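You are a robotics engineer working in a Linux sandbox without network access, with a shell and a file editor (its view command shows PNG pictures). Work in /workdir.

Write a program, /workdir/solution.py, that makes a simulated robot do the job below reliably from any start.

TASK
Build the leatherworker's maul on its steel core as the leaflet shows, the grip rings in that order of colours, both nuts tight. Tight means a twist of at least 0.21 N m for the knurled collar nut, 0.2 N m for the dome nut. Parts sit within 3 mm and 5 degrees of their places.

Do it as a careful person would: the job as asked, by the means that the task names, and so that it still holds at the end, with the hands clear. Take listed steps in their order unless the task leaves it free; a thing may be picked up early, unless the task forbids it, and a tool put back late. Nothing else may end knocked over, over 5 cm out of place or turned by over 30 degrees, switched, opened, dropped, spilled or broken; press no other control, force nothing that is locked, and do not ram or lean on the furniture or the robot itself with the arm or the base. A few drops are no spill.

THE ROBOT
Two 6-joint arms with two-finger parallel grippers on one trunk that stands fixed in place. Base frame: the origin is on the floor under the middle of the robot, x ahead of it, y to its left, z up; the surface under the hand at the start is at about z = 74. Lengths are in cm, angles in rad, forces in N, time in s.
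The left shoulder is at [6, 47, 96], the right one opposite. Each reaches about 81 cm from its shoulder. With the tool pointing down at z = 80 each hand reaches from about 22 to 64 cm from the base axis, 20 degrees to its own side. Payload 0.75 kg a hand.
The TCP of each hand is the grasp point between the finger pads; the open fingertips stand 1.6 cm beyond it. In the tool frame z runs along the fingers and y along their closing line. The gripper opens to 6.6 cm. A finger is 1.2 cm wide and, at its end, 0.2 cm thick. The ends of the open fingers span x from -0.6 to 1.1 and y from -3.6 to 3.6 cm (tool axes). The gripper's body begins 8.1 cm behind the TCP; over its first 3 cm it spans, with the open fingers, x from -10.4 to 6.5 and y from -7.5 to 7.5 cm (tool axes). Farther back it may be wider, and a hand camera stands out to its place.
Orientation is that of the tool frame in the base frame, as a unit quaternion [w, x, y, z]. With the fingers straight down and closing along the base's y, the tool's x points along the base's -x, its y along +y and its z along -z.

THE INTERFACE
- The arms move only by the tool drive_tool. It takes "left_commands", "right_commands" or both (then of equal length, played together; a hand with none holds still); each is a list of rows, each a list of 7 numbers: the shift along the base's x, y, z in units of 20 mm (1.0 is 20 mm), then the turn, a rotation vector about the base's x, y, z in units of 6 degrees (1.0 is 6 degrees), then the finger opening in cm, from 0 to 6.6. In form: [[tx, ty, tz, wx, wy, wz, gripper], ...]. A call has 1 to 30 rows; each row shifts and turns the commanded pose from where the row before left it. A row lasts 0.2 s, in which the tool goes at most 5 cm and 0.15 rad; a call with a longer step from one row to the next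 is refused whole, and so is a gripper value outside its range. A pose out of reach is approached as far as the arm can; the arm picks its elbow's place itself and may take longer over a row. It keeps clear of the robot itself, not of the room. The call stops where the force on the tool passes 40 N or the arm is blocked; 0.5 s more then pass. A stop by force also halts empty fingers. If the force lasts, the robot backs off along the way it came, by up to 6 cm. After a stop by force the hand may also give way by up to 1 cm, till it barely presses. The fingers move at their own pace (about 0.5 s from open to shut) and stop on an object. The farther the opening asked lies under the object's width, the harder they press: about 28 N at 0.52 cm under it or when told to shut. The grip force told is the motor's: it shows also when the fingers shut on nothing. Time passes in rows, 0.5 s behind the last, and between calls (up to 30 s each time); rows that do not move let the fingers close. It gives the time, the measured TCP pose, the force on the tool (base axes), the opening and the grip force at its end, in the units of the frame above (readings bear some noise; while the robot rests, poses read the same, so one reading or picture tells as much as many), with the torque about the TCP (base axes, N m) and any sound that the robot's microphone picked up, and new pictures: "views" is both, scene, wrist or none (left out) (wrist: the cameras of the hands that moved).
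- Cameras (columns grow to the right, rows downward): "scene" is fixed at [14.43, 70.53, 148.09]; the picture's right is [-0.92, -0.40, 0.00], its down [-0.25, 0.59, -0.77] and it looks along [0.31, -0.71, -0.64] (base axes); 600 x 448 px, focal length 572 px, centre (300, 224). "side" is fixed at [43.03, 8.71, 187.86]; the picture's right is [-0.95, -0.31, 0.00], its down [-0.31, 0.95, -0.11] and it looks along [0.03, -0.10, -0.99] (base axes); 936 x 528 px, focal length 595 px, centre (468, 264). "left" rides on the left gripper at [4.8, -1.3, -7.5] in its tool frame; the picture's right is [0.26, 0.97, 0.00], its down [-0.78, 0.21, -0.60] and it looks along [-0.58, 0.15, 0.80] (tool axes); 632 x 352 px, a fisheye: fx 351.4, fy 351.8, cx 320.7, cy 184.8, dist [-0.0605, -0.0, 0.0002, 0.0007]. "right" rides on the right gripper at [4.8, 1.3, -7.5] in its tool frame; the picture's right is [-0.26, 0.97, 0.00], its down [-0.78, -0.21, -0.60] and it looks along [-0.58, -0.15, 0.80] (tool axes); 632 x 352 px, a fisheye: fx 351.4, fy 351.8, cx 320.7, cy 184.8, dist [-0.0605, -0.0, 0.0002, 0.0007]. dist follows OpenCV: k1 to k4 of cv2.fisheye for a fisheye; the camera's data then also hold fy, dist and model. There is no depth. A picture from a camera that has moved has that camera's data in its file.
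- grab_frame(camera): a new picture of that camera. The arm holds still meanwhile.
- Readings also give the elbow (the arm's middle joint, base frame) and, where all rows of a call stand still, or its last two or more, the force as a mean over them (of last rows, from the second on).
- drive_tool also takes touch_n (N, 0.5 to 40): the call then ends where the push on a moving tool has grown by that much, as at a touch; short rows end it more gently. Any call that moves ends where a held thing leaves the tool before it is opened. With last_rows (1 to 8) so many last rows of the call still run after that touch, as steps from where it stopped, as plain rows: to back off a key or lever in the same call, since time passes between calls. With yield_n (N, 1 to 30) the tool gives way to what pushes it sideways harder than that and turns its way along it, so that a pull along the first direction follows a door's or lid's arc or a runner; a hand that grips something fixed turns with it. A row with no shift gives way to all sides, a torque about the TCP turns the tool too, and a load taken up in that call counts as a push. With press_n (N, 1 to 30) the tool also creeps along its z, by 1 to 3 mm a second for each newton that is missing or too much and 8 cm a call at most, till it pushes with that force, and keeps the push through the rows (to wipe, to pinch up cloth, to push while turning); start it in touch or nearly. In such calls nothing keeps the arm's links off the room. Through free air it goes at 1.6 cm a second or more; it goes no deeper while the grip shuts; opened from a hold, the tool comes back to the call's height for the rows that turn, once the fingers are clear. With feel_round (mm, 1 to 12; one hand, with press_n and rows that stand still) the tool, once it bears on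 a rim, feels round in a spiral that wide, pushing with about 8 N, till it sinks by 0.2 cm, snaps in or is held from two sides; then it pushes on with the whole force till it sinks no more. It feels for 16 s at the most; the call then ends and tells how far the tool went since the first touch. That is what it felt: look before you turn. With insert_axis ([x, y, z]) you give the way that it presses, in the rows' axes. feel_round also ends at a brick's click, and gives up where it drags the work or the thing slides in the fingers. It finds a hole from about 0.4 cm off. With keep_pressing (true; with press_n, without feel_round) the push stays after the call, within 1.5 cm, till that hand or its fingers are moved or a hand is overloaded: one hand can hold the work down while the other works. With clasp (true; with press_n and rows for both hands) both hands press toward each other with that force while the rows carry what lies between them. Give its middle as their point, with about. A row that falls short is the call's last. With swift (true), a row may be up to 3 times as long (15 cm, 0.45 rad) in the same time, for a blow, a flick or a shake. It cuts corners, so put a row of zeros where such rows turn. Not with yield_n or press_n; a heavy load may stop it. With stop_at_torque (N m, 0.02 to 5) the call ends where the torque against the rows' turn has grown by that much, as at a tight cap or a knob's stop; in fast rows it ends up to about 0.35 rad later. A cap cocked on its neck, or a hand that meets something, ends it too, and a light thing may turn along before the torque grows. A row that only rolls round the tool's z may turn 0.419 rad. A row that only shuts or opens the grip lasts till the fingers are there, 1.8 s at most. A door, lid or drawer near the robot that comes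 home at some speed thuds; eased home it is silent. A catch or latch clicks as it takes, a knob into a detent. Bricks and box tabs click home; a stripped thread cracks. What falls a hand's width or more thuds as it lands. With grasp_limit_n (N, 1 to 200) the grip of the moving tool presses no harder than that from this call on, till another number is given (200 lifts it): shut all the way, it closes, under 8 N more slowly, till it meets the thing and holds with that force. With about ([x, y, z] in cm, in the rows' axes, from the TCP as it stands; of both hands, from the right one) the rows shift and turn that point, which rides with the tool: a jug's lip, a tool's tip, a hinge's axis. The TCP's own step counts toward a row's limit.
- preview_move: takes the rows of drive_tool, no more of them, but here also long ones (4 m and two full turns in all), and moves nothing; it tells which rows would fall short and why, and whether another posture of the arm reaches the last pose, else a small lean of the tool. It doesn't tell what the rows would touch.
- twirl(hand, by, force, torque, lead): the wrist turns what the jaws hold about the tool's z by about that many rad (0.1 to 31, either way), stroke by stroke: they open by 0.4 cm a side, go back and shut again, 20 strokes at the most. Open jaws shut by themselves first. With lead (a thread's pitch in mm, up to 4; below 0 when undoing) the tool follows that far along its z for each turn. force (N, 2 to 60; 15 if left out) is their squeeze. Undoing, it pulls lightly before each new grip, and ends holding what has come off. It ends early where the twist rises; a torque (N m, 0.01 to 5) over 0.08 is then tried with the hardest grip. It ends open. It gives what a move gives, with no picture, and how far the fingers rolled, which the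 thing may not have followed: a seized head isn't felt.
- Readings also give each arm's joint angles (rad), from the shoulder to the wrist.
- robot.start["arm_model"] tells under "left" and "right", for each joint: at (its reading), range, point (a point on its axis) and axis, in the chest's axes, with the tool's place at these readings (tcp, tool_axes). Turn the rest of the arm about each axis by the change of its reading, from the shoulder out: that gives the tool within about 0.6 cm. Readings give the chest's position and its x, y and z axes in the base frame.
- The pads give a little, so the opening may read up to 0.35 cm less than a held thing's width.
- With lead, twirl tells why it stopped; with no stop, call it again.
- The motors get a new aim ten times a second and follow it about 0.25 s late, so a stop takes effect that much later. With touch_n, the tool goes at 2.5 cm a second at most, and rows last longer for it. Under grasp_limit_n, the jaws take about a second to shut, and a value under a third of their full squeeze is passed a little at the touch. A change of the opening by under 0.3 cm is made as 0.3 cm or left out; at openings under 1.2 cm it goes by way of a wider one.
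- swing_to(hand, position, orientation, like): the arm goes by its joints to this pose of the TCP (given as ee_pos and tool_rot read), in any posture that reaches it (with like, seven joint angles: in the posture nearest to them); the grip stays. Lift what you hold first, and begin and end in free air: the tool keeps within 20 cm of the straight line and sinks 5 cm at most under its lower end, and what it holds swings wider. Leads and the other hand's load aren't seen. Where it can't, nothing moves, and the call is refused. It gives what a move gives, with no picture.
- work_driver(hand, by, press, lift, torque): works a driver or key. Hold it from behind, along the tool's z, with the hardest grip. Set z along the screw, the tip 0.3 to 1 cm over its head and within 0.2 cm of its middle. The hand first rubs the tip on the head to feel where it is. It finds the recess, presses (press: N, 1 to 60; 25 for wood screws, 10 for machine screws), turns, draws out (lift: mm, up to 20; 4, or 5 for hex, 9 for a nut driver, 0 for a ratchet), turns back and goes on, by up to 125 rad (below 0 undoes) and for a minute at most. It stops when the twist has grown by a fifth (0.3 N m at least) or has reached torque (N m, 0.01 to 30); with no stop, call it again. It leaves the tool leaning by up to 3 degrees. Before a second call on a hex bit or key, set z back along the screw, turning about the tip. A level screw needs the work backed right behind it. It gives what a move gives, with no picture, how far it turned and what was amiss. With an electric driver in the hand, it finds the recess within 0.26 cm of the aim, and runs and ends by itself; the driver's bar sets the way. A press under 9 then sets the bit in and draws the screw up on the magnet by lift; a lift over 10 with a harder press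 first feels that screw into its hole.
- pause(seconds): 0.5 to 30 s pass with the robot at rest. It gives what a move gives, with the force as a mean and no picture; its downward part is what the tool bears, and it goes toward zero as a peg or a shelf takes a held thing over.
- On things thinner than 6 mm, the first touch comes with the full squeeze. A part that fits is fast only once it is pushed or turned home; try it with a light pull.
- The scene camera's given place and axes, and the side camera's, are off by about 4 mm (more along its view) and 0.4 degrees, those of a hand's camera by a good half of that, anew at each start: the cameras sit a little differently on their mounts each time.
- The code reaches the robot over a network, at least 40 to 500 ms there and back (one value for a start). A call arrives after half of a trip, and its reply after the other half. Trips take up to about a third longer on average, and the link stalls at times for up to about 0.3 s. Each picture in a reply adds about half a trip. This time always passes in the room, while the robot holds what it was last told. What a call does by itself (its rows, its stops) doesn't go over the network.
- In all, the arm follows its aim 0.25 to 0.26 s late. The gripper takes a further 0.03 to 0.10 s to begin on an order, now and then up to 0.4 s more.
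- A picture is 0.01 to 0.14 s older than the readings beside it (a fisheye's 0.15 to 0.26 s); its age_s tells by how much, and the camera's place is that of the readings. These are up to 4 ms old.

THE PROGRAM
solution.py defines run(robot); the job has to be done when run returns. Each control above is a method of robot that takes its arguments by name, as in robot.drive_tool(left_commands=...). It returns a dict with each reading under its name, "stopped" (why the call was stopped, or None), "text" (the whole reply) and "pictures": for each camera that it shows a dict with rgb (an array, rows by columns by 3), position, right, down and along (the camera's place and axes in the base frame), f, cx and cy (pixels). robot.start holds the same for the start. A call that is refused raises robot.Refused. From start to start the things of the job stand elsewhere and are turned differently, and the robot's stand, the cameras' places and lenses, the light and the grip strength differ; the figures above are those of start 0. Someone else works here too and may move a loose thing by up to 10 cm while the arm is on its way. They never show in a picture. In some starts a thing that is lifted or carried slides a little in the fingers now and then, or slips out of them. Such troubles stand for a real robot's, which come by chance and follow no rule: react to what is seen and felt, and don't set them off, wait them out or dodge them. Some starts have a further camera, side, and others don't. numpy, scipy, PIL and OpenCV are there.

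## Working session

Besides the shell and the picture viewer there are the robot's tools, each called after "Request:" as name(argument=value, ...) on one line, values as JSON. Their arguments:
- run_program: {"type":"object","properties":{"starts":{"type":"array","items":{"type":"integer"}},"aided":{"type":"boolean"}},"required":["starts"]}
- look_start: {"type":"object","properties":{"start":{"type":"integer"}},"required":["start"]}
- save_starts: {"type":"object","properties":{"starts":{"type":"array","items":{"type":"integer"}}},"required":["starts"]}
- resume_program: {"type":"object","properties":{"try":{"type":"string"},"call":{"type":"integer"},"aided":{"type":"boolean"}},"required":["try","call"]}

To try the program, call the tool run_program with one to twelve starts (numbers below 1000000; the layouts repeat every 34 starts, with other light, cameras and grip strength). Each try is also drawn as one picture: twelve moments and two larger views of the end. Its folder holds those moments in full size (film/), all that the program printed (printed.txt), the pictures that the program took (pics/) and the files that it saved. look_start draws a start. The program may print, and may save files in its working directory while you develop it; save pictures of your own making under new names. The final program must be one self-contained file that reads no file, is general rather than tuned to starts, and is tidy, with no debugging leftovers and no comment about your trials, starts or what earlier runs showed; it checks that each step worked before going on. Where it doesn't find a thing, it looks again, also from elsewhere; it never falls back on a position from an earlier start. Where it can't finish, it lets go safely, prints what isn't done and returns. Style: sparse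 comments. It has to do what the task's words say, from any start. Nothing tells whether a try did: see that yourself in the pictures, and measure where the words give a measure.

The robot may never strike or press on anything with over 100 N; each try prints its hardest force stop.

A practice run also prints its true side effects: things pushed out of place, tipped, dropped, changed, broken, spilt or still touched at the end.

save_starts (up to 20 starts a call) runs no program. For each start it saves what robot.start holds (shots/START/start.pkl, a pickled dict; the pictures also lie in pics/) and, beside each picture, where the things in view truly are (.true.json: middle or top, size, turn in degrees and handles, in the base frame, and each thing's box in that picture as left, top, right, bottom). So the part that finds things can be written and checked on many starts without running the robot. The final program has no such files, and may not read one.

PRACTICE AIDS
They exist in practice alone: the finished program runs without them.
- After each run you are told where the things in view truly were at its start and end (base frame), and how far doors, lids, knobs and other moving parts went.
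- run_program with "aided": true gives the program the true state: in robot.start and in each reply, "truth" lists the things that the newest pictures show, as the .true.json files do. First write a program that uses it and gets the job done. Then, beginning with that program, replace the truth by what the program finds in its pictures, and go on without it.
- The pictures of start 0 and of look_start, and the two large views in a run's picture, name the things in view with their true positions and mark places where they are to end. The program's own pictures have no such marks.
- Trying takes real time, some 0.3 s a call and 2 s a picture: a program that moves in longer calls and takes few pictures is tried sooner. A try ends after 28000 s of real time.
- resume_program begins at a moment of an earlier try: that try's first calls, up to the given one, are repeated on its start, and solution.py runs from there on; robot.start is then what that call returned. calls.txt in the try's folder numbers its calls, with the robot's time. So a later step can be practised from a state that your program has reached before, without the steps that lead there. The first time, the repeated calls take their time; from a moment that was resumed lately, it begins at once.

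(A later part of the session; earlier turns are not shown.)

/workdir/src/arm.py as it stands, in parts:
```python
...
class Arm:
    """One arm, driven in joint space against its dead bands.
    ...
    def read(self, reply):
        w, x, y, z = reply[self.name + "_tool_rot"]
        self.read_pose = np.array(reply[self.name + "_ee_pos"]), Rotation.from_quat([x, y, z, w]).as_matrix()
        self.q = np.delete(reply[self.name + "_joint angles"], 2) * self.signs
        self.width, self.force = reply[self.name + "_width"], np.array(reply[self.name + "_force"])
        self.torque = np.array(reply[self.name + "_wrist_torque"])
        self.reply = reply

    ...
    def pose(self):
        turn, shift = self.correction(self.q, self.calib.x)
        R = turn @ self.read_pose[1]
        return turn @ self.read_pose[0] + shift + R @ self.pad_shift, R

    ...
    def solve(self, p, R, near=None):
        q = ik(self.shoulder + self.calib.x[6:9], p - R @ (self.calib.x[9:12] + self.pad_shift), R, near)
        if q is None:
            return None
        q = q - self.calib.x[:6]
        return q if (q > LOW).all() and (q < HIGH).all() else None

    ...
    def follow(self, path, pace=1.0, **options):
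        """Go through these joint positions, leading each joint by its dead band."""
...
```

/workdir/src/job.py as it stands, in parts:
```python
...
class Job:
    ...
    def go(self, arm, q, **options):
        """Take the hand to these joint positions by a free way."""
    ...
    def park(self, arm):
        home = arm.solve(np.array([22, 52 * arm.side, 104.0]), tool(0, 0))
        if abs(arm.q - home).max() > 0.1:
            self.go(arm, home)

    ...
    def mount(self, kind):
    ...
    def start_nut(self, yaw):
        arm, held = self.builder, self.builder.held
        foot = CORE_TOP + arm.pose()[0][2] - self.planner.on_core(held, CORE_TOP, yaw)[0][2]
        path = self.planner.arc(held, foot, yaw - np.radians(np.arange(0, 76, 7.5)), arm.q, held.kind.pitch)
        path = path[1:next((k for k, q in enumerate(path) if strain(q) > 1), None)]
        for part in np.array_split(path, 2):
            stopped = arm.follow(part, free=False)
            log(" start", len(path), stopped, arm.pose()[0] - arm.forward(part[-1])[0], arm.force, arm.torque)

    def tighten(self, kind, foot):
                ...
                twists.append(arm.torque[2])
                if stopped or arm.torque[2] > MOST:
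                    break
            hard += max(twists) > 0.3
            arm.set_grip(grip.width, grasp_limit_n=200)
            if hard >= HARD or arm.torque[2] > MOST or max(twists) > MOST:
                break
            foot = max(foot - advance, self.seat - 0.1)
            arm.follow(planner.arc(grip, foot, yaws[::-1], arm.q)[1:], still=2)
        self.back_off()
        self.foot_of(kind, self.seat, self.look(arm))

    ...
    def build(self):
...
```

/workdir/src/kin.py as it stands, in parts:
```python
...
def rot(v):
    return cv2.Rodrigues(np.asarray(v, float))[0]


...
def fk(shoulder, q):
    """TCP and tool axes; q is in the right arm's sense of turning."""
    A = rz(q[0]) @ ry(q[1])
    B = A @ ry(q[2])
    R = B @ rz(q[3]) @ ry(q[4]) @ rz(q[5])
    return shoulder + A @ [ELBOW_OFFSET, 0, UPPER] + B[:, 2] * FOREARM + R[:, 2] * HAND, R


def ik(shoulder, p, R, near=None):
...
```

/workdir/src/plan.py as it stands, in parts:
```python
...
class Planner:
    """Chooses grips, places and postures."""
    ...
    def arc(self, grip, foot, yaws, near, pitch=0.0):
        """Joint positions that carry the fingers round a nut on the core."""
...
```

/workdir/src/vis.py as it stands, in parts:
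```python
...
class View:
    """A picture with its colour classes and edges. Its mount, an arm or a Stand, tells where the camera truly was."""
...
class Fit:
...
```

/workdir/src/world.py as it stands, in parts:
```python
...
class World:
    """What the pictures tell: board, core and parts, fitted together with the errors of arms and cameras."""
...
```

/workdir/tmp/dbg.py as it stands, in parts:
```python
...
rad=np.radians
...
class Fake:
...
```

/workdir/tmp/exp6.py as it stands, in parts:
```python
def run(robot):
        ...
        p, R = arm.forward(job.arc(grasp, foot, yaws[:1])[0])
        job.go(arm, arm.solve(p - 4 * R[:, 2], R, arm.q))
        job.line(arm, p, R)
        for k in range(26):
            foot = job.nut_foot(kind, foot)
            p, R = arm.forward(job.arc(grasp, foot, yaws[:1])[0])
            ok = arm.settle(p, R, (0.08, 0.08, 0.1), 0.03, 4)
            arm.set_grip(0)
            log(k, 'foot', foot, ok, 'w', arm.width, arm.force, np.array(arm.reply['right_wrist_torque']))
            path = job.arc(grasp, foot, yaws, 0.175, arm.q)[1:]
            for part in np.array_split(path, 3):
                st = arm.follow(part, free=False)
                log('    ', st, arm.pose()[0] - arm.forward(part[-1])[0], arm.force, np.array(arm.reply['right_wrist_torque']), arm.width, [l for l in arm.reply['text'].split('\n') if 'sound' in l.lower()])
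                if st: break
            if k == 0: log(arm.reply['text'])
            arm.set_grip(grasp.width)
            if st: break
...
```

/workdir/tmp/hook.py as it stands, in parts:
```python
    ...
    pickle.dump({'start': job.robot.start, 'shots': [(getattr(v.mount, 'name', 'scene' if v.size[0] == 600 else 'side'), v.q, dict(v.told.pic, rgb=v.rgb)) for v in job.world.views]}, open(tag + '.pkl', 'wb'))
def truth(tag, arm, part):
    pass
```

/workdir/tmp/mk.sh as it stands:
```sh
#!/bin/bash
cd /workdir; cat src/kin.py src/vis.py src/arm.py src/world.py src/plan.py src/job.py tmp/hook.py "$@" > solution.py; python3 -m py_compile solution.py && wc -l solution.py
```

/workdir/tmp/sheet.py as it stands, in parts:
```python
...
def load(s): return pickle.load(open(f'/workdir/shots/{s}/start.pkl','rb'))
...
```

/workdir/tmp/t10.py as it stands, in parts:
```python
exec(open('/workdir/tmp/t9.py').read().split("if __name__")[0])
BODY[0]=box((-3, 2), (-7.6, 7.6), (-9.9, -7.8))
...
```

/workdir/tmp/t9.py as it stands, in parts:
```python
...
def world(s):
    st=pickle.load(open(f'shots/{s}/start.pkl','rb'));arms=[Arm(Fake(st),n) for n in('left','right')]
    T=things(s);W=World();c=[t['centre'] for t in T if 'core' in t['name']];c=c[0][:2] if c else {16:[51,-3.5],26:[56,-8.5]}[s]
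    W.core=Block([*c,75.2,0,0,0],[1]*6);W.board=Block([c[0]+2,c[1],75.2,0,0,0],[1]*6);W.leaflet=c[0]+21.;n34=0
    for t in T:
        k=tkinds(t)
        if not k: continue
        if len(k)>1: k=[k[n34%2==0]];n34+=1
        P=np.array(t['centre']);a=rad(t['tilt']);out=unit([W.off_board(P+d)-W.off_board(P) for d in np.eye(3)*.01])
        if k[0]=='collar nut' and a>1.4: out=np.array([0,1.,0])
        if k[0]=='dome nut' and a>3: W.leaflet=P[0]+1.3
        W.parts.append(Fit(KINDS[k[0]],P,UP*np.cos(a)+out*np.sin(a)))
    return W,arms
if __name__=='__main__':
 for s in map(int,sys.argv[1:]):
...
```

```bash
cd /workdir; cat > tmp/fake.py <<'E'
exec(open('/workdir/tmp/t9.py').read().split("if __name__")[0])
import traceback
V=os.environ.get('V')
def log(*a):
    if V or a[0]=='MISHAP': print(*a)
def show(*a): pass
def truth(*a): pass
def keep(*a): pass
def sounds(a): return []
MOST,HARD,LIMIT=.62,1,lambda h:200
class Bot:
    def __init__(s,start):
        s.start=start;s.r=dict(start);s.r['stopped']=None;s.calls=0;s.pics=0;s.r['text']='';s.turn=0
        s.A={n:Arm(s,n) for n in('left','right')}
        s.pose={n:fk(a.shoulder,a.q) for n,a in s.A.items()};s.q={n:a.q for n,a in s.A.items()}
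        for n in s.A: s.put(n)
    def put(s,n):
        p,R=s.pose[n];x,y,z,w=Rotation.from_matrix(R).as_quat()
        s.r[n+'_ee_pos']=p;s.r[n+'_tool_rot']=[w,x,y,z];s.r[n+'_joint angles']=np.insert(s.q[n]*s.A[n].signs,2,0)
    def drive_tool(s,left_commands=None,right_commands=None,**o):
        n='left' if left_commands else 'right';rows=np.array(left_commands or right_commands);assert len(rows)<=30
        s.calls+=1;s.r=dict(s.r);s.r['clock']+=.9
        for r in rows:
            p,R=s.pose[n];assert np.linalg.norm(r[:3])*2<=5 and np.linalg.norm(rad(r[3:6]*6))<=.15
            s.pose[n]=p+2*r[:3],rot(rad(r[3:6]*6))@R;q=ik(s.A[n].shoulder,*s.pose[n],s.q[n])
            if q is not None: s.q[n]=q
            s.r['clock']+=max(.2,np.linalg.norm(r[:3])*2/2.5*('touch_n' in o))
        s.r[n+'_width']=rows[-1,6] if rows[-1,6] else 2*s.job.todo[0].radius-.1
        s.put(n);return s.r
def lead(self,q,heading): return q
Arm.lead=lead;Arm.learn=lambda s,m:None
class Vw:
    def __init__(s,arm):
        p,R=arm.pose();s.cam=Fake(0);s.cam.c=p+R@[4.8,0,-7.5]
def fit_part(views,kind,c,a,*x,**k): return Fit(kind,c,a,[.6],[1])
def slide(v,k,c,a,r): return c
World.refind=lambda s,part,v:Fit(part.kind,part.centre,part.axis,[.6],[1])
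World.identify=lambda s,*a:[]
World.sight_core=lambda *a:0
World.adjust=lambda *a:0
World.take_stock=lambda *a:0
def picture(s,name,mount):
    s.robot.pics+=1
    return Vw(mount) if name in('left','right') else None
Job.picture=picture
_foot=Job.foot_of
def foot_of(s,kind,foot,view):
    s.robot.r['right_wrist_torque']=[0,0,.7 if kind.pitch and foot<s.seat+.02 else .15]
    return foot,.5
Job.foot_of=foot_of
if __name__=='__main__':
 for s in map(int,sys.argv[1:]):
    W,_=world(s);rb=Bot(pickle.load(open(f'shots/{s}/start.pkl','rb')));job=rb.job=Job(rb);job.world=W;t=time.time()
    for a in job.arms:
        p,R=a.pose();job.go(a,a.solve(np.r_[p[:2],104],R));job.park(a)
    job.planner=Planner(W,job.arms);job.builder=job.planner.builder
    try: job.build()
    except Trouble as e: print(s,'TROUBLE',e,traceback.format_exc(limit=-3) if V else '')
    print(s,'left',len(job.todo),'calls',rb.calls,'pics',rb.pics,'clock %.0f cpu %.0f'%(rb.r['clock'],time.time()-t),flush=True)
E
V=1 python3 tmp/fake.py 11 | head -80; python3 tmp/fake.py 0 4 16
```

```text
fetch head [39.7 -3.8 78.5] [0. 0. 1.] right True 1.714704943951605 10.799999999999994
locate head right [0. 0. 0.] 0.6 [1]
fetch head [39.7 -3.8 78.5] [0. 0. 1.] right True 1.714704943951605 15.299999999999981
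 at None [0.01 0.02 0.03] [ 0.4 -0.6 -1.2] 59.99999999999999 [ 0.93  0.62  2.02  0.09 -0.53 -0.05]
 width 5.5 [0.01 0.02 0.03] 0.0
 held [-0.  0. -0.] [-0. -0.  0.] 0.6 [1] 5.5 1
 held [-0.  0.  0.] [-0. -0.  0.] 0.6 [1] 5.5 1
 held [0. 0. 0.] [-0. -0.  0.] 0.6 [1] 5.5 1
 tip [0 0] [ 51.  -13.5  96.8] [0. 0. 0.]
 over True (0, 0) 50.0 [ 0.34  0.42  1.42  1.11  1.1  -1.62]
  sink [0.01 0.   0.45] [-0.04 -0.72 -1.2 ]
  sink [ 0.06 -0.01  0.07] [-0.04 -0.72 -1.2 ]
  sink [ 0.1  -0.02 -0.32] [-0.04 -0.72 -1.2 ]
  sink [ 0.14 -0.04 -0.7 ] [-0.04 -0.72 -1.2 ]
 held [ 0.  0. -0.] [ 0. -0. -0.] 0.6 [1] 5.5 1
 in [-0.03  0.   -0.71] [ 0.4 -0.6 -1.2]
 down 16.05 None [0.05 0.04 0.  ] [ 0.4 -0.6 -1.2]
 down 11.200000000000001 None [0.05 0.04 0.  ] [ 0.4 -0.6 -1.2]
 down 6.350000000000001 None [0.05 0.04 0.  ] [ 0.4 -0.6 -1.2]
 down 1.5 None [0.05 0.04 0.  ] [ 0.4 -0.6 -1.2]
 held [-0. -0.  0.] [-0.  0.  0.] 0.6 [1] 5.5 1
 down [-0.05 -0.02 -0.1 ] [ 0.4 -0.6 -1.2]
fetch plate [ 40.8 -24.   75.6] [0. 0. 1.] right True 1.9842059020556864 54.101330325087346
locate plate right [0. 0. 0.] 0.6 [1]
fetch plate [ 40.8 -24.   75.6] [0. 0. 1.] right True 1.9842059020556864 59.40133032508741
 at None [0.02 0.03 0.04] [ 0.4 -0.6 -1.2] 45.0 [ 0.84  0.5   2.26  1.25 -0.58 -0.52]
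 width 4.5 [0.02 0.03 0.04] 0.0
 held [-0. -0. -0.] [-0. -0.  0.] 0.6 [1] 4.5 1
 held [ 0.  0. -0.] [ 0.  0. -0.] 0.6 [1] 4.5 1
 held [-0.  0.  0.] [-0.  0.  0.] 0.6 [1] 4.5 1
 tip [0 0] [ 51.  -13.5  96.8] [0. 0. 0.]
 over True (0, 0) 20.0 [ 0.52  0.29  1.6   0.58  0.61 -0.84]
  sink [ 0.   -0.    0.49] [-0.04 -0.72 -1.2 ]
  sink [ 0.02 -0.    0.13] [-0.04 -0.72 -1.2 ]
  sink [ 0.04 -0.01 -0.22] [-0.04 -0.72 -1.2 ]
  sink [ 0.06 -0.01 -0.58] [-0.04 -0.72 -1.2 ]
  sink [ 0.07 -0.01 -0.94] [-0.04 -0.72 -1.2 ]
 held [ 0. -0.  0.] [ 0. -0. -0.] 0.6 [1] 4.5 1
 in [-0.   -0.01 -0.95] [ 0.4 -0.6 -1.2]
 down 16.633333333333333 None [0.05 0.04 0.  ] [ 0.4 -0.6 -1.2]
 down 12.366666666666667 None [0.05 0.04 0.  ] [ 0.4 -0.6 -1.2]
 down 8.1 None [0.05 0.04 0.  ] [ 0.4 -0.6 -1.2]
 held [-0.  0. -0.] [-0.  0.  0.] 0.6 [1] 4.5 1
 down [-0.03 -0.03 -0.07] [ 0.4 -0.6 -1.2]
fetch collar nut [ 43.1 -17.7  75.9] [0. 0. 1.] right True 1.8541908816765456 96.86584660928854
locate collar nut right [0. 0. 0.] 0.6 [1]
fetch collar nut [ 43.1 -17.7  75.9] [0. 0. 1.] right True 1.8541908816765456 99.76584660928857
 at None [0.03 0.01 0.05] [ 0.4 -0.6 -1.2] 45.0 [ 0.58  0.54  2.16 -0.59 -0.37  0.34]
 width 3.1 [0.03 0.01 0.05] 0.0
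 held [-0.  0.  0.] [-0.  0.  0.] 0.6 [1] 3.1 1
 held [0. 0. 0.] [ 0.  0. -0.] 0.6 [1] 3.1 1
 held [-0.  0. -0.] [ 0.  0. -0.] 0.6 [1] 3.1 1
 tip [0 0] [ 51.  -13.5  96.8] [0. 0. 0.]
 over True (0, 0) -20.0 [ 0.76  0.29  1.6  -0.58  0.61  0.84]
  sink [ 0.02 -0.01  0.53] [-0.04 -0.72 -1.2 ]
  sink [ 0.04 -0.01  0.21] [-0.04 -0.72 -1.2 ]
  sink [ 0.05 -0.01 -0.12] [-0.04 -0.72 -1.2 ]
  sink [ 0.07 -0.01 -0.45] [-0.04 -0.72 -1.2 ]
  sink [ 0.08 -0.01 -0.78] [-0.04 -0.72 -1.2 ]
 held [-0.  0. -0.] [ 0. -0. -0.] 0.6 [1] 3.1 1
 in [ 0.02 -0.   -0.79] [ 0.4 -0.6 -1.2]
 down 17.233333333333334 None [0.05 0.04 0.  ] [ 0.4 -0.6 -1.2]
 down 13.566666666666666 None [0.05 0.04 0.  ] [ 0.4 -0.6 -1.2]
 down 9.9 None [0.05 0.04 0.  ] [ 0.4 -0.6 -1.2]
 held [ 0. -0.  0.] [ 0.  0. -0.] 0.6 [1] 3.1 1
 down [-0.02 -0.02 -0.04] [ 0.4 -0.6 -1.2]
sweep 75.0 [ 75. -75.]
0 foot 9.4 True w 3.1 0.0 [ 0.4 -0.6 -1.2] [0.   0.   0.15] 146.77581216041207
     None [0.05 0.04 0.  ] [-0.02 -0.04  0.06] [ 0.4 -0.6 -1.2] [0.   0.   0.15] 3.1 []
1 foot 9.327083333333334 True w 3.1 0.0 [ 0.4 -0.6 -1.2] [0.   0.   0.15] 165.97581216041132
     None [0.05 0.04 0.  ] [-0.02 -0.04  0.06] [ 0.4 -0.6 -1.2] [0.   0.   0.15] 3.1 []
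2 foot 9.254166666666668 True w 3.1 0.0 [ 0.4 -0.6 -1.2] [0.   0.   0.15] 185.17581216041057
     None [0.05 0.04 0.  ] [-0.02 -0.04  0.06] [ 0.4 -0.6 -1.2] [0.   0.   0.15] 3.1 []
3 foot 9.181250000000002 True w 3.1 0.0 [ 0.4 -0.6 -1.2] [0.   0.   0.15] 204.37581216040982
     None [0.05 0.04 0.  ] [-0.02 -0.04  0.06] [ 0.4 -0.6 -1.2] [0.   0.   0.15] 3.1 []
4 foot 9.108333333333336 True w 3.1 0.0 [ 0.4 -0.6 -1.2] [0.   0.   0.15] 223.57581216040907
     None [0.05 0.04 0.  ] [-0.02 -0.04  0.06] [ 0.4 -0.6 -1.2] [0.   0.   0.15] 3.1 []
5 foot 9.03541666666667 True w 3.1 0.0 [ 0.4 -0.6 -1.2] [0.   0.   0.15] 242.77581216040832
     None [0.05 0.04 0.  ] [-0.02 -0.04  0.06] [ 0.4 -0.6 -1.2] [0.   0.   0.15] 3.1 []
6 foot 8.962500000000004 True w 3.1 0.0 [ 0.4 -0.6 -1.2] [0.   0.   0.15] 261.97581216040754
0 left 0 calls 596 pics 161 clock 1532 cpu 14
4 left 0 calls 625 pics 156 clock 1540 cpu 15
16 left 0 calls 567 pics 158 clock 1481 cpu 16Traceback (most recent call last):
  File "/workdir/tmp/fake.py", line 57, in <module>
    try: job.build()
         ~~~~~~~~~^^
  File "/workdir/src/job.py", line 405, in build
    self.mount(kind)
    ~~~~~~~~~~^^^^^^
  File "/workdir/src/job.py", line 322, in mount
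    self.fetch(kind)
    ~~~~~~~~~~^^^^^^
  File "/workdir/src/job.py", line 227, in fetch
    log("fetch", kind.name, part.centre, part.axis, arm.name, direct, cost, arm.reply["clock"])
    ~~~^^^^^^^^^^^^^^^^^^^^^^^^^^^^^^^^^^^^^^^^^^^^^^^^^^^^^^^^^^^^^^^^^^^^^^^^^^^^^^^^^^^^^^^^
  File "/workdir/tmp/fake.py", line 5, in log
    if V or a[0]=='MISHAP': print(*a)
                            ~~~~~^^^^
BrokenPipeError: [Errno 32] Broken pipe
```

```bash
cd /workdir; python3 - <<'E'
s=open('src/job.py').read()
s=s.replace("stopped = arm.follow(part, free=False)\n                log(\"    \"","stopped = arm.follow(part, 1.6, free=False)\n                log(\"    \"")
s=s.replace("arm.follow(planner.arc(grip, foot, yaws[::-1], arm.q)[1:], still=2)","arm.follow(planner.arc(grip, foot, yaws[::-1], arm.q)[1:], 2, still=2)")
import re
s=re.sub(r'\n *truth\(.*\)','',s)
open('src/job.py','w').write(s)
s=open('tmp/hook.py').read()
s=s.replace('''def truth(tag, arm, part):
    pass
''','''def _picture(self, name, mount):
    r = self.robot.grab_frame(camera=name); v = View(r['pictures'][name], mount)
    T = r.get('truth')
    if T and self.planner and name in ('left', 'right'):
        T = T.get('things', T) if isinstance(T, dict) else T
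        p = mount.pose()[0]
        try:
            T = [t for t in T if 'centre' in t and 'board' not in t['name']]
            log('      T', p, [(t['name'].split()[-1], t['centre'], t.get('tilt'), t.get('yaw')) for t in sorted(T, key=lambda t: np.linalg.norm(p - t['centre']))[:2]])
        except Exception as e: log('      T?', str(T)[:300])
    return v
Job.picture = _picture
''')
open('tmp/hook.py','w').write(s)
E
tmp/mk.sh tmp/exp7.py; (for i in $(seq 1 400); do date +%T; free -m | sed -n 2p; ps aux --sort=-rss | sed -n 2,4p | cut -c1-150; sleep 30; done > tmp/mon.txt 2>&1 &)
```

```text
1656 solution.py
```

Request:
run_program(starts=[11,5,21,31,2,3,0,4,16,12], aided=true)

```text
start 11: the program ran to its end; ended at 158 s after 95 calls; force stops 0; side effects: maul plate is still touched; picture: runs/009_start11/film.png
truly, at the start (base frame, cm): maul head middle [39.7, -3.8, 78.5], turned -20.0 degrees; head plate middle [40.8, -24.0, 75.6], turned 103.0 degrees; leather grip ring middle [55.9, -32.5, 75.7], turned -70.0 degrees; leather grip ring middle [40.8, 14.5, 75.7], turned -11.0 degrees; leather grip ring middle [61.0, -42.8, 75.7], turned -128.0 degrees; leather grip ring middle [41.5, 22.7, 75.7], turned -14.0 degrees; leather grip ring middle [51.6, 20.8, 75.7], turned -43.0 degrees; leather grip ring middle [43.5, -34.2, 75.7], turned 151.0 degrees; leather grip ring middle [45.8, 8.6, 75.7], turned 47.0 degrees; leather grip ring middle [60.3, -13.2, 75.7], turned 115.0 degrees; leather grip ring middle [52.2, 13.8, 75.7], turned 83.0 degrees; brass pommel middle [50.3, -35.2, 75.6], turned -17.0 degrees; knurled collar nut middle [43.1, -17.7, 75.9], turned -9.0 degrees; dome nut middle [55.6, -44.1, 76.2], turned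 92.0 degrees; maul core middle [51.0, -13.5, 86.0], turned -90.0 degrees; maul board middle [53.0, -13.5, 74.9], turned -90.0 degrees
truly, at the end (base frame, cm): maul head middle [51.1, -13.4, 79.5], turned 17.0 degrees; head plate middle [43.3, -7.9, 88.6], turned 129.0 degrees; leather grip ring middle [55.9, -32.5, 75.7], turned -70.0 degrees; leather grip ring middle [40.8, 14.5, 75.7], turned -11.0 degrees; leather grip ring middle [61.0, -42.8, 75.7], turned -128.0 degrees; leather grip ring middle [41.5, 22.7, 75.7], turned -14.0 degrees; leather grip ring middle [51.6, 20.8, 75.7], turned -43.0 degrees; leather grip ring middle [43.5, -34.2, 75.7], turned 151.0 degrees; leather grip ring middle [45.8, 8.6, 75.7], turned 47.0 degrees; leather grip ring middle [60.3, -13.2, 75.7], turned 115.0 degrees; leather grip ring middle [52.2, 13.8, 75.7], turned 83.0 degrees; brass pommel middle [50.3, -35.2, 75.6], turned -17.0 degrees; knurled collar nut middle [43.1, -17.7, 75.9], turned -9.0 degrees; dome nut middle [55.6, -44.1, 76.2], turned 92.0 degrees; maul core middle [51.0, -13.5, 86.0], turned -90.0 degrees; maul board middle [53.0, -13.5, 74.9], turned -90.0 degrees
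truly, parts that move: brown mailer right inner wall turns from 90 (shut) to 0 (open) degrees: 0 at the start, 0 to 0 on the way, 0 at the end

start 5: the program ran to its end; ended at 34 s after 22 calls; force stops 0; side effects: none; picture: runs/009_start5/film.png
truly, at the start (base frame, cm): maul head middle [61.9, 6.5, 78.5], turned 149.0 degrees; head plate middle [42.8, 8.1, 75.6], turned 25.0 degrees; leather grip ring middle [56.1, -20.9, 75.7], turned 37.0 degrees; leather grip ring middle [47.1, 22.2, 75.7], turned 165.0 degrees; leather grip ring middle [40.3, -32.6, 75.7], turned -144.0 degrees; leather grip ring middle [39.1, 25.4, 75.7], turned -165.0 degrees; leather grip ring middle [44.5, 32.6, 75.7], turned -7.0 degrees; leather grip ring middle [46.6, -34.4, 75.7], turned 10.0 degrees; leather grip ring middle [42.1, 14.9, 75.7], turned 35.0 degrees; leather grip ring middle [65.9, -32.6, 75.7], turned 165.0 degrees; leather grip ring middle [56.3, 31.7, 75.7], turned 67.0 degrees; brass pommel middle [49.8, 2.9, 75.6], turned 148.0 degrees; knurled collar nut middle [46.2, -10.1, 75.9], turned 61.0 degrees; dome nut middle [44.1, 0.6, 76.2], turned -46.0 degrees; maul core middle [51.0, -3.5, 86.0], turned -90.0 degrees; maul board middle [53.0, -3.5, 74.9], turned -90.0 degrees
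truly, at the end (base frame, cm): maul head middle [61.9, 6.5, 78.5], turned 149.0 degrees; head plate middle [42.8, 8.1, 75.6], turned 25.0 degrees; leather grip ring middle [56.1, -20.9, 75.7], turned 37.0 degrees; leather grip ring middle [47.1, 22.2, 75.7], turned 165.0 degrees; leather grip ring middle [40.3, -32.6, 75.7], turned -144.0 degrees; leather grip ring middle [39.1, 25.4, 75.7], turned -165.0 degrees; leather grip ring middle [44.5, 32.6, 75.7], turned -7.0 degrees; leather grip ring middle [46.6, -34.4, 75.7], turned 10.0 degrees; leather grip ring middle [42.1, 14.9, 75.7], turned 35.0 degrees; leather grip ring middle [65.9, -32.6, 75.7], turned 165.0 degrees; leather grip ring middle [56.3, 31.7, 75.7], turned 67.0 degrees; brass pommel middle [49.8, 2.9, 75.6], turned 148.0 degrees; knurled collar nut middle [46.2, -10.1, 75.9], turned 61.0 degrees; dome nut middle [44.1, 0.6, 76.2], turned -46.0 degrees; duster middle [54.5, 48.6, 75.9], its own corners [[47.9, 41.8, 74.2], [44.4, 50.1, 75.1], [61.9, 48.8, 74.1], [58.0, 40.1, 74.1]], 24% lying open; balm tin middle [42.5, 64.6, 74.8], turned -85.0 degrees
truly, parts that move: brown mailer right inner wall turns from 90 (shut) to 0 (open) degrees: 0 at the start, 0 to 0 on the way, 0 at the end

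start 21: the program ran to its end; ended at 37 s after 22 calls; force stops 0; side effects: none; picture: runs/009_start21/film.png
truly, at the start (base frame, cm): maul head middle [62.0, -4.6, 78.5], turned -134.0 degrees; head plate middle [52.5, -27.3, 75.6], turned 22.0 degrees; leather grip ring middle [40.8, -30.0, 75.7], turned 172.0 degrees; leather grip ring middle [46.0, 21.5, 75.7], turned -150.0 degrees; leather grip ring middle [37.1, -22.1, 74.5], turned -4.0 degrees; leather grip ring middle [58.0, 20.7, 75.7], turned 0.0 degrees; leather grip ring middle [44.4, 5.6, 75.7], turned -2.0 degrees; leather grip ring middle [39.7, -38.1, 75.7], turned 169.0 degrees; leather grip ring middle [41.8, 14.8, 75.7], turned -35.0 degrees; leather grip ring middle [40.9, -7.3, 75.7], turned 139.0 degrees; leather grip ring middle [53.6, 9.2, 75.7], turned 11.0 degrees; brass pommel middle [64.6, -41.0, 75.6], turned -76.0 degrees; knurled collar nut middle [52.9, -7.1, 75.9], turned -101.0 degrees; dome nut middle [60.0, -19.6, 76.2], turned -90.0 degrees; maul core middle [51.0, -13.5, 86.0], turned -90.0 degrees; maul board middle [53.0, -13.5, 74.9], turned -90.0 degrees
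truly, at the end (base frame, cm): maul head middle [62.0, -4.6, 78.5], turned -134.0 degrees; head plate middle [52.5, -27.3, 75.6], turned 22.0 degrees; leather grip ring middle [40.8, -30.0, 75.7], turned 172.0 degrees; leather grip ring middle [46.0, 21.5, 75.7], turned -150.0 degrees; leather grip ring middle [37.1, -22.1, 74.5], turned -4.0 degrees; leather grip ring middle [58.0, 20.7, 75.7], turned 0.0 degrees; leather grip ring middle [44.4, 5.6, 75.7], turned -2.0 degrees; leather grip ring middle [39.7, -38.1, 75.7], turned 169.0 degrees; leather grip ring middle [41.8, 14.8, 75.7], turned -35.0 degrees; leather grip ring middle [40.9, -7.3, 75.7], turned 139.0 degrees; leather grip ring middle [53.6, 9.2, 75.7], turned 11.0 degrees; brass pommel middle [64.6, -41.0, 75.6], turned -76.0 degrees; knurled collar nut middle [52.9, -7.1, 75.9], turned -101.0 degrees; dome nut middle [60.0, -19.6, 76.2], turned -90.0 degrees; duster middle [54.5, 38.6, 75.9], its own corners [[48.0, 31.7, 74.2], [44.4, 40.0, 75.1], [61.9, 38.8, 74.1], [58.1, 30.1, 74.1]], 24% lying open; balm tin middle [42.5, 54.6, 74.8], turned -85.0 degrees
truly, parts that move: brown mailer right inner wall turns from 90 (shut) to 0 (open) degrees: 0 at the start, 0 to 0 on the way, 0 at the end

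start 31: the program ran to its end; ended at 247 s after 156 calls; force stops 0; side effects: maul collar is still touched; picture: runs/009_start31/film.png
truly, at the start (base frame, cm): maul head middle [61.3, -5.0, 78.5], turned 104.0 degrees; head plate middle [48.9, -1.5, 75.6], turned -80.0 degrees; leather grip ring middle [42.0, -30.2, 75.7], turned -6.0 degrees; leather grip ring middle [40.5, 15.9, 75.7], turned -149.0 degrees; leather grip ring middle [66.9, -34.5, 75.7], turned 47.0 degrees; leather grip ring middle [57.7, 29.3, 75.7], turned -70.0 degrees; leather grip ring middle [56.4, 20.8, 75.7], turned 8.0 degrees; leather grip ring middle [46.8, -22.8, 75.7], turned -161.0 degrees; leather grip ring middle [57.7, 14.8, 75.7], turned -19.0 degrees; leather grip ring middle [44.7, -14.2, 75.7], turned -5.0 degrees; leather grip ring middle [41.3, 26.6, 75.7], turned -65.0 degrees; brass pommel middle [58.9, -15.6, 75.6], turned 108.0 degrees; knurled collar nut middle [41.0, -21.1, 75.9], turned -156.0 degrees; dome nut middle [64.7, -40.4, 76.2], turned -45.0 degrees; maul core middle [51.0, -8.5, 86.0], turned -90.0 degrees; maul board middle [53.0, -8.5, 74.9], turned -90.0 degrees
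truly, at the end (base frame, cm): maul head middle [50.9, -8.6, 79.5], turned 104.0 degrees; head plate middle [51.0, -8.5, 83.2], turned -68.0 degrees; leather grip ring middle [42.0, -30.2, 75.7], turned -6.0 degrees; leather grip ring middle [40.5, 15.9, 75.7], turned -149.0 degrees; leather grip ring middle [66.9, -34.5, 75.7], turned 47.0 degrees; leather grip ring middle [57.7, 29.3, 75.7], turned -70.0 degrees; leather grip ring middle [56.4, 20.8, 75.7], turned 8.0 degrees; leather grip ring middle [46.8, -22.8, 75.7], turned -161.0 degrees; leather grip ring middle [57.7, 14.8, 75.7], turned -19.0 degrees; leather grip ring middle [44.7, -14.2, 75.7], turned -5.0 degrees; leather grip ring middle [41.3, 26.6, 75.7], turned -65.0 degrees; brass pommel middle [58.9, -15.6, 75.6], turned 109.0 degrees; knurled collar nut middle [51.0, -8.5, 85.3], turned -107.0 degrees; dome nut middle [64.7, -40.4, 76.2], turned -44.0 degrees; maul core middle [51.0, -8.5, 86.0], turned -90.0 degrees; maul board middle [53.0, -8.5, 74.9], turned -90.0 degrees
truly, parts that move: brown mailer right inner wall turns from 90 (shut) to 0 (open) degrees: 0 at the start, 0 to 0 on the way, 0 at the end

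start 2: the program ran to its end; ended at 666 s after 327 calls; force stops 0; side effects: none; picture: runs/009_start2/film.png
truly, at the start (base frame, cm): maul head middle [51.8, 9.3, 78.5], turned 162.0 degrees; head plate middle [39.3, 11.1, 75.6], turned 127.0 degrees; leather grip ring middle [39.2, -31.7, 75.7], turned -77.0 degrees; leather grip ring middle [49.3, 30.3, 75.7], turned 16.0 degrees; leather grip ring middle [56.3, -17.5, 75.7], turned 156.0 degrees; leather grip ring middle [59.0, 18.0, 75.7], turned -90.0 degrees; leather grip ring middle [40.3, 22.9, 75.7], turned 12.0 degrees; leather grip ring middle [52.5, -10.8, 75.7], turned 131.0 degrees; leather grip ring middle [56.6, 33.4, 75.7], turned 135.0 degrees; leather grip ring middle [36.0, -14.2, 74.5], turned 95.0 degrees; leather grip ring middle [38.4, 28.8, 75.4], turned 99.0 degrees; brass pommel middle [35.0, -20.7, 74.4], turned -75.0 degrees; knurled collar nut middle [58.9, -23.5, 75.9], turned -107.0 degrees; dome nut middle [61.6, -31.9, 76.2], turned -31.0 degrees; maul core middle [51.0, -3.5, 86.0], turned -90.0 degrees; maul board middle [53.0, -3.5, 74.9], turned -90.0 degrees
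truly, at the end (base frame, cm): maul head middle [50.9, -3.6, 79.5], turned -156.0 degrees; head plate middle [50.9, -3.5, 83.2], turned 82.0 degrees; leather grip ring middle [39.2, -31.7, 75.7], turned -77.0 degrees; leather grip ring middle [49.3, 30.3, 75.7], turned 16.0 degrees; leather grip ring middle [56.3, -17.5, 75.7], turned 156.0 degrees; leather grip ring middle [59.0, 18.0, 75.7], turned -90.0 degrees; leather grip ring middle [40.3, 22.9, 75.7], turned 12.0 degrees; leather grip ring middle [52.5, -10.8, 75.7], turned 131.0 degrees; leather grip ring middle [56.6, 33.4, 75.7], turned 135.0 degrees; leather grip ring middle [36.0, -14.2, 74.5], turned 95.0 degrees; leather grip ring middle [38.4, 28.8, 75.4], turned 99.0 degrees; brass pommel middle [35.0, -20.7, 74.4], turned -75.0 degrees; knurled collar nut middle [58.9, -23.5, 75.9], turned -107.0 degrees; dome nut middle [61.6, -31.9, 76.2], turned -31.0 degrees; duster middle [54.5, 48.6, 75.9], its own corners [[48.0, 41.7, 74.2], [44.4, 50.0, 75.1], [61.9, 48.8, 74.1], [58.1, 40.1, 74.1]], 24% lying open; leather coin purse middle [55.5, 64.6, 74.8], turned -4.0 degrees
truly, parts that move: brown mailer right inner wall turns from 90 (shut) to 0 (open) degrees: 0 at the start, 0 to 0 on the way, 0 at the end

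start 3: the program ran to its end; ended at 1645 s after 974 calls; force stops 0; side effects: none; picture: runs/009_start3/film.png
truly, at the start (base frame, cm): maul head middle [55.9, -4.6, 78.5], turned 19.0 degrees; head plate middle [45.2, -21.0, 75.6], turned 78.0 degrees; leather grip ring middle [34.9, -43.3, 74.5], turned -18.0 degrees; leather grip ring middle [50.9, 20.4, 75.7], turned 51.0 degrees; leather grip ring middle [54.0, -21.8, 75.7], turned -151.0 degrees; leather grip ring middle [51.4, 13.9, 75.7], turned -53.0 degrees; leather grip ring middle [38.6, 11.9, 75.5], turned -157.0 degrees; leather grip ring middle [62.7, -45.4, 75.7], turned -36.0 degrees; leather grip ring middle [57.2, 7.2, 75.7], turned -175.0 degrees; leather grip ring middle [35.7, -13.8, 74.5], turned 1.0 degrees; leather grip ring middle [40.4, 20.3, 75.7], turned 38.0 degrees; brass pommel middle [47.3, -31.3, 75.6], turned 133.0 degrees; knurled collar nut middle [47.5, -6.5, 75.9], turned -39.0 degrees; dome nut middle [42.7, -14.5, 76.2], turned 152.0 degrees; maul core middle [51.0, -13.5, 86.0], turned -90.0 degrees; maul board middle [53.0, -13.5, 74.9], turned -90.0 degrees
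truly, at the end (base frame, cm): maul head middle [51.0, -13.5, 79.5], turned 13.0 degrees; head plate middle [51.1, -13.5, 83.2], turned 115.0 degrees; leather grip ring middle [51.0, -13.5, 85.5], turned 7.0 degrees; leather grip ring middle [51.0, -13.5, 93.2], turned 0.0 degrees; leather grip ring middle [51.0, -13.5, 87.7], turned -169.0 degrees; leather grip ring middle [51.0, -13.5, 91.0], turned -82.0 degrees; leather grip ring middle [51.0, -13.5, 89.9], turned 97.0 degrees; leather grip ring middle [51.0, -13.5, 88.8], turned -4.0 degrees; leather grip ring middle [51.0, -13.5, 92.1], turned 154.0 degrees; leather grip ring middle [50.9, -13.5, 86.6], turned -5.0 degrees; leather grip ring middle [51.0, -13.5, 94.3], turned -50.0 degrees; brass pommel middle [50.9, -13.5, 95.3], turned 150.0 degrees; knurled collar nut middle [51.0, -13.5, 84.3], turned -84.0 degrees; dome nut middle [51.0, -13.5, 96.8], turned 172.0 degrees; balm tin middle [42.5, 54.6, 74.8], turned -85.0 degrees; brown mailer right inner wall middle [42.7, 64.2, 74.1], turned to 0.0 degrees (shut 90.0, open 0.0)
truly, parts that move: brown mailer right inner wall turns from 90 (shut) to 0 (open) degrees: 0 at the start, 0 to 0 on the way, 0 at the end

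start 0: the program ran to its end; ended at 601 s after 310 calls; force stops 0; side effects: none; picture: runs/009_start0/film.png
truly, at the start (base frame, cm): maul head middle [61.4, 9.3, 78.5], turned -111.0 degrees; head plate middle [52.8, 9.4, 75.6], turned 115.0 degrees; leather grip ring middle [43.4, 0.8, 75.7], turned 146.0 degrees; leather grip ring middle [39.4, 27.6, 75.7], turned -46.0 degrees; leather grip ring middle [42.4, -5.4, 75.7], turned -6.0 degrees; leather grip ring middle [56.9, 31.8, 75.7], turned 120.0 degrees; leather grip ring middle [42.9, 16.1, 75.7], turned -43.0 degrees; leather grip ring middle [50.7, -18.2, 75.7], turned 13.0 degrees; leather grip ring middle [32.3, 13.4, 74.5], turned 107.0 degrees; leather grip ring middle [57.8, -1.4, 75.7], turned 136.0 degrees; leather grip ring middle [46.7, 29.4, 75.7], turned -125.0 degrees; brass pommel middle [38.5, -17.1, 75.3], turned -30.0 degrees; knurled collar nut middle [47.1, -26.5, 75.9], turned 38.0 degrees; dome nut middle [71.2, -34.2, 75.0], turned -18.0 degrees; maul core middle [51.0, -3.5, 86.0], turned -90.0 degrees; maul board middle [53.0, -3.5, 74.9], turned -90.0 degrees
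truly, at the end (base frame, cm): maul head middle [51.0, -3.5, 79.5], turned -63.0 degrees; head plate middle [70.0, -31.9, 74.4], turned -51.0 degrees; leather grip ring middle [44.2, 0.7, 75.7], turned 149.0 degrees; leather grip ring middle [39.4, 27.6, 75.7], turned -46.0 degrees; leather grip ring middle [42.4, -5.4, 75.7], turned -6.0 degrees; leather grip ring middle [56.9, 31.8, 75.7], turned 120.0 degrees; leather grip ring middle [42.9, 16.1, 75.7], turned -43.0 degrees; leather grip ring middle [50.7, -18.2, 75.7], turned 13.0 degrees; leather grip ring middle [32.3, 13.4, 74.5], turned 107.0 degrees; leather grip ring middle [57.8, -1.4, 75.7], turned 136.0 degrees; leather grip ring middle [46.7, 29.4, 75.7], turned -125.0 degrees; brass pommel middle [38.5, -17.1, 75.3], turned -30.0 degrees; knurled collar nut middle [47.1, -26.5, 75.9], turned 38.0 degrees; dome nut middle [71.4, -35.5, 75.2], turned -39.0 degrees; maul core middle [51.0, -3.5, 86.0], turned -90.0 degrees; balm tin middle [42.5, 64.6, 74.8], turned -85.0 degrees
truly, parts that move: brown mailer right inner wall turns from 90 (shut) to 0 (open) degrees: 0 at the start, 0 to 0 on the way, 0 at the end

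start 4: the program ran to its end; ended at 328 s after 198 calls; force stops 0; side effects: maul collar is still touched; picture: runs/009_start4/film.png
truly, at the start (base frame, cm): maul head middle [33.5, -12.6, 76.8], turned 85.0 degrees; head plate middle [43.1, 8.5, 75.6], turned 29.0 degrees; leather grip ring middle [61.2, -5.7, 75.7], turned 65.0 degrees; leather grip ring middle [55.2, 16.7, 75.7], turned 7.0 degrees; leather grip ring middle [67.9, -28.3, 75.3], turned -28.0 degrees; leather grip ring middle [44.9, 31.5, 75.7], turned -17.0 degrees; leather grip ring middle [59.1, 35.0, 75.5], turned 82.0 degrees; leather grip ring middle [59.7, -26.3, 75.7], turned -120.0 degrees; leather grip ring middle [55.0, 27.4, 75.7], turned 16.0 degrees; leather grip ring middle [53.9, -25.1, 75.7], turned -56.0 degrees; leather grip ring middle [44.6, 18.7, 75.7], turned 101.0 degrees; brass pommel middle [49.6, -12.9, 75.6], turned 158.0 degrees; knurled collar nut middle [39.3, -27.7, 75.9], turned 90.0 degrees; dome nut middle [39.3, -3.2, 76.2], turned -15.0 degrees; maul core middle [51.0, -3.5, 86.0], turned -90.0 degrees; maul board middle [53.0, -3.5, 74.9], turned -90.0 degrees
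truly, at the end (base frame, cm): maul head middle [51.0, -3.5, 79.5], turned -142.0 degrees; head plate middle [51.0, -3.5, 83.2], turned -10.0 degrees; leather grip ring middle [61.2, -5.7, 75.7], turned 65.0 degrees; leather grip ring middle [55.2, 16.7, 75.7], turned 7.0 degrees; leather grip ring middle [68.0, -28.3, 75.3], turned -28.0 degrees; leather grip ring middle [44.9, 31.5, 75.7], turned -17.0 degrees; leather grip ring middle [59.1, 35.0, 75.5], turned 82.0 degrees; leather grip ring middle [59.7, -26.3, 75.7], turned -120.0 degrees; leather grip ring middle [55.0, 27.4, 75.7], turned 15.0 degrees; leather grip ring middle [53.9, -25.1, 75.7], turned -56.0 degrees; leather grip ring middle [44.6, 18.7, 75.7], turned 101.0 degrees; brass pommel middle [49.6, -12.9, 75.6], turned 158.0 degrees; knurled collar nut middle [51.0, -3.5, 85.3], turned 96.0 degrees; dome nut middle [39.3, -3.2, 76.2], turned -15.0 degrees; maul core middle [51.0, -3.5, 86.0], turned -90.0 degrees; maul board middle [53.0, -3.5, 74.9], turned -90.0 degrees
truly, parts that move: brown mailer right inner wall turns from 90 (shut) to 0 (open) degrees: 0 at the start, 0 to 0 on the way, 0 at the end

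start 16: the program ran to its end; ended at 715 s after 359 calls; force stops 0; side effects: none; picture: runs/009_start16/film.png
truly, at the start (base frame, cm): maul head middle [61.8, 6.2, 78.5], turned 65.0 degrees; head plate middle [38.2, 11.0, 75.3], turned 163.0 degrees; leather grip ring middle [58.9, -28.2, 75.7], turned -139.0 degrees; leather grip ring middle [43.2, 26.2, 75.7], turned 180.0 degrees; leather grip ring middle [39.1, -10.4, 75.7], turned 127.0 degrees; leather grip ring middle [42.1, 17.5, 75.7], turned 5.0 degrees; leather grip ring middle [42.4, 32.2, 75.7], turned 35.0 degrees; leather grip ring middle [46.0, -32.9, 75.7], turned 120.0 degrees; leather grip ring middle [53.9, 32.8, 75.7], turned 160.0 degrees; leather grip ring middle [65.0, -26.1, 75.7], turned 28.0 degrees; leather grip ring middle [32.6, 27.6, 74.5], turned 111.0 degrees; brass pommel middle [52.5, -23.9, 75.6], turned -159.0 degrees; knurled collar nut middle [37.4, 4.1, 75.6], turned 88.0 degrees; dome nut middle [42.3, -22.5, 76.2], turned 25.0 degrees; maul core middle [51.0, -3.5, 86.0], turned -90.0 degrees; duster middle [54.5, 48.6, 75.9], its own corners [[48.0, 41.7, 74.2], [44.4, 50.0, 75.1], [61.9, 48.8, 74.1], [58.1, 40.1, 74.1]], 24% lying open
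truly, at the end (base frame, cm): maul head middle [51.1, -3.5, 79.5], turned -130.0 degrees; head plate middle [51.0, -3.5, 83.2], turned 134.0 degrees; leather grip ring middle [58.9, -28.2, 75.7], turned -139.0 degrees; leather grip ring middle [43.2, 26.2, 75.7], turned 180.0 degrees; leather grip ring middle [39.1, -10.4, 75.7], turned 127.0 degrees; leather grip ring middle [42.1, 17.5, 75.7], turned 5.0 degrees; leather grip ring middle [42.4, 32.2, 75.7], turned 35.0 degrees; leather grip ring middle [46.0, -32.9, 75.7], turned 120.0 degrees; leather grip ring middle [53.9, 32.8, 75.7], turned 160.0 degrees; leather grip ring middle [65.0, -26.1, 75.7], turned 28.0 degrees; leather grip ring middle [32.6, 27.6, 74.5], turned 111.0 degrees; brass pommel middle [52.5, -23.9, 75.6], turned -159.0 degrees; knurled collar nut middle [37.4, 4.1, 75.6], turned 88.0 degrees; dome nut middle [42.3, -22.5, 76.2], turned 25.0 degrees; duster middle [54.5, 48.6, 75.9], its own corners [[48.0, 41.7, 74.2], [44.4, 50.0, 75.1], [61.9, 48.8, 74.1], [58.1, 40.1, 74.1]], 24% lying open; leather coin purse middle [55.5, 64.6, 74.8], turned -4.0 degrees
truly, parts that move: brown mailer right inner wall turns from 90 (shut) to 0 (open) degrees: 0 at the start, 0 to 0 on the way, 0 at the end

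start 12: the program ran to its end; ended at 1423 s after 802 calls; force stops 0; side effects: none; picture: runs/009_start12/film.png
truly, at the start (base frame, cm): maul head middle [55.8, -1.6, 78.5], turned -5.0 degrees; head plate middle [43.8, -0.9, 75.6], turned 123.0 degrees; leather grip ring middle [35.2, -33.9, 74.5], turned 50.0 degrees; leather grip ring middle [40.0, 13.8, 75.7], turned 121.0 degrees; leather grip ring middle [52.8, -43.2, 75.7], turned -81.0 degrees; leather grip ring middle [53.9, 6.4, 75.7], turned 162.0 degrees; leather grip ring middle [40.0, 5.5, 75.7], turned 81.0 degrees; leather grip ring middle [38.5, -18.2, 75.5], turned -83.0 degrees; leather grip ring middle [57.6, 12.2, 75.7], turned -24.0 degrees; leather grip ring middle [44.6, -18.0, 75.7], turned 98.0 degrees; leather grip ring middle [56.8, 22.3, 75.7], turned -81.0 degrees; brass pommel middle [64.6, -39.7, 75.6], turned 133.0 degrees; knurled collar nut middle [44.6, -9.0, 75.9], turned -18.0 degrees; dome nut middle [48.5, -30.0, 76.2], turned 176.0 degrees; maul core middle [51.0, -13.5, 86.0], turned -90.0 degrees; maul board middle [53.0, -13.5, 74.9], turned -90.0 degrees
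truly, at the end (base frame, cm): maul head middle [51.1, -13.5, 79.5], turned -40.0 degrees; head plate middle [51.1, -13.5, 83.2], turned -154.0 degrees; leather grip ring middle [51.1, -13.5, 85.5], turned 54.0 degrees; leather grip ring middle [51.1, -13.5, 93.2], turned 72.0 degrees; leather grip ring middle [51.1, -13.5, 89.9], turned -43.0 degrees; leather grip ring middle [51.1, -13.5, 88.8], turned 162.0 degrees; leather grip ring middle [51.0, -13.5, 87.7], turned 42.0 degrees; leather grip ring middle [51.1, -13.5, 91.0], turned 127.0 degrees; leather grip ring middle [51.1, -13.5, 92.1], turned -67.0 degrees; leather grip ring middle [51.1, -13.5, 86.6], turned 162.0 degrees; leather grip ring middle [51.1, -13.5, 94.3], turned -108.0 degrees; brass pommel middle [51.1, -13.5, 95.3], turned 138.0 degrees; knurled collar nut middle [51.0, -13.5, 84.3], turned -59.0 degrees; dome nut middle [51.0, -13.5, 96.8], turned 167.0 degrees; balm tin middle [42.5, 54.6, 74.8], turned -85.0 degrees; brown mailer right inner wall middle [42.7, 64.2, 74.1], turned to 0.0 degrees (shut 90.0, open 0.0)
truly, parts that move: brown mailer right inner wall turns from 90 (shut) to 0 (open) degrees: 0 at the start, 0 to 0 on the way, 0 at the end
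```

```bash
cd /workdir; for s in 11 5 21 31 2 0 4 16; do echo "== $s"; grep -v '^   \[' runs/009_start$s/log.txt | tail -9 | cut -c1-220; done; tail -1 runs/009_start{3,12}/log.txt; head -1 runs/009_start3/log.txt; sed -n '20,34p' tmp/mon.txt; pkill -f 'seq 1 400'
```

```text
== 11
              ~~~~~~~~~~~~~~~~~~~~~^^^^^^^^^^^^^^^^^^^^^^^^^^^^^^^^^^^^^^^^^^^^^^
           ~~~~~~~~~~~~^^
Refused: row 1 steps farther than a row can; nothing moved

END 157.8 Wed Dec 30 23:30:31 2026 17.66
== 5
    ~~~~~~~~~~~~~~~~^^
  File "solution.py", line 1252, in get_bearings
    world.views = self.survey()
                  ~~~~~~~~~~~^^
  File "solution.py", line 1242, in survey
    raise Trouble(f"the {arm.name} hand's fingertips aren't found in its pictures")
<run_path>.Trouble: the left hand's fingertips aren't found in its pictures

END 8.8 Wed Dec 30 23:27:43 2026 1.28
== 21
    ~~~~~~~~~~~~~~~~^^
  File "solution.py", line 1252, in get_bearings
    world.views = self.survey()
                  ~~~~~~~~~~~^^
  File "solution.py", line 1242, in survey
    raise Trouble(f"the {arm.name} hand's fingertips aren't found in its pictures")
<run_path>.Trouble: the left hand's fingertips aren't found in its pictures

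END 9.7 Wed Dec 30 23:27:45 2026 1.22
== 31
    return _wrapfunc(a, 'swapaxes', axis1, axis2)
    return _wrapit(obj, method, *args, **kwds)
    conv = _array_converter(obj)
ValueError: setting an array element with a sequence. The requested array has an inhomogeneous shape after 1 dimensions. The detected shape was (18,) + inhomogeneous part.

END 246.9 Wed Dec 30 23:32:39 2026 18.88
== 2
    ~~~~~~~~~~^^^^^^
  File "solution.py", line 1495, in mount
    self.fetch(kind)
    ~~~~~~~~~~^^^^^^
  File "solution.py", line 1398, in fetch
    raise Mishap(f"no {kind.name} is found")
<run_path>.Mishap: no plate is found

END 658.6 Wed Dec 30 23:40:28 2026 101.16
== 0
    ~~~~~~~~~~^^^^^^
  File "solution.py", line 1495, in mount
    self.fetch(kind)
    ~~~~~~~~~~^^^^^^
  File "solution.py", line 1401, in fetch
    raise Trouble(f"no hand can get at the {kind.name}")
<run_path>.Trouble: no hand can get at the plate

END 600.2 Wed Dec 30 23:38:25 2026 61.44
== 4
    return _wrapfunc(a, 'swapaxes', axis1, axis2)
    return _wrapit(obj, method, *args, **kwds)
    conv = _array_converter(obj)
ValueError: setting an array element with a sequence. The requested array has an inhomogeneous shape after 1 dimensions. The detected shape was (16,) + inhomogeneous part.

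END 327.5 Wed Dec 30 23:34:06 2026 25.88
== 16
    ~~~~~~~~~~^^^^^^
  File "solution.py", line 1495, in mount
    self.fetch(kind)
    ~~~~~~~~~~^^^^^^
  File "solution.py", line 1398, in fetch
    raise Mishap(f"no {kind.name} is found")
<run_path>.Mishap: no plate is found

END 707.8 Wed Dec 30 23:40:21 2026 102.87
/workdir/runs/009_start3 3 3705 Wed Dec 30 23:27:36 2026
23:28:46
Mem:            3984        2165        1543          13         499        1819
23:29:16
Mem:            3984        1951        1734          13         522        2033
23:29:46
Mem:            3984        1951        1762          13         494        2033
```

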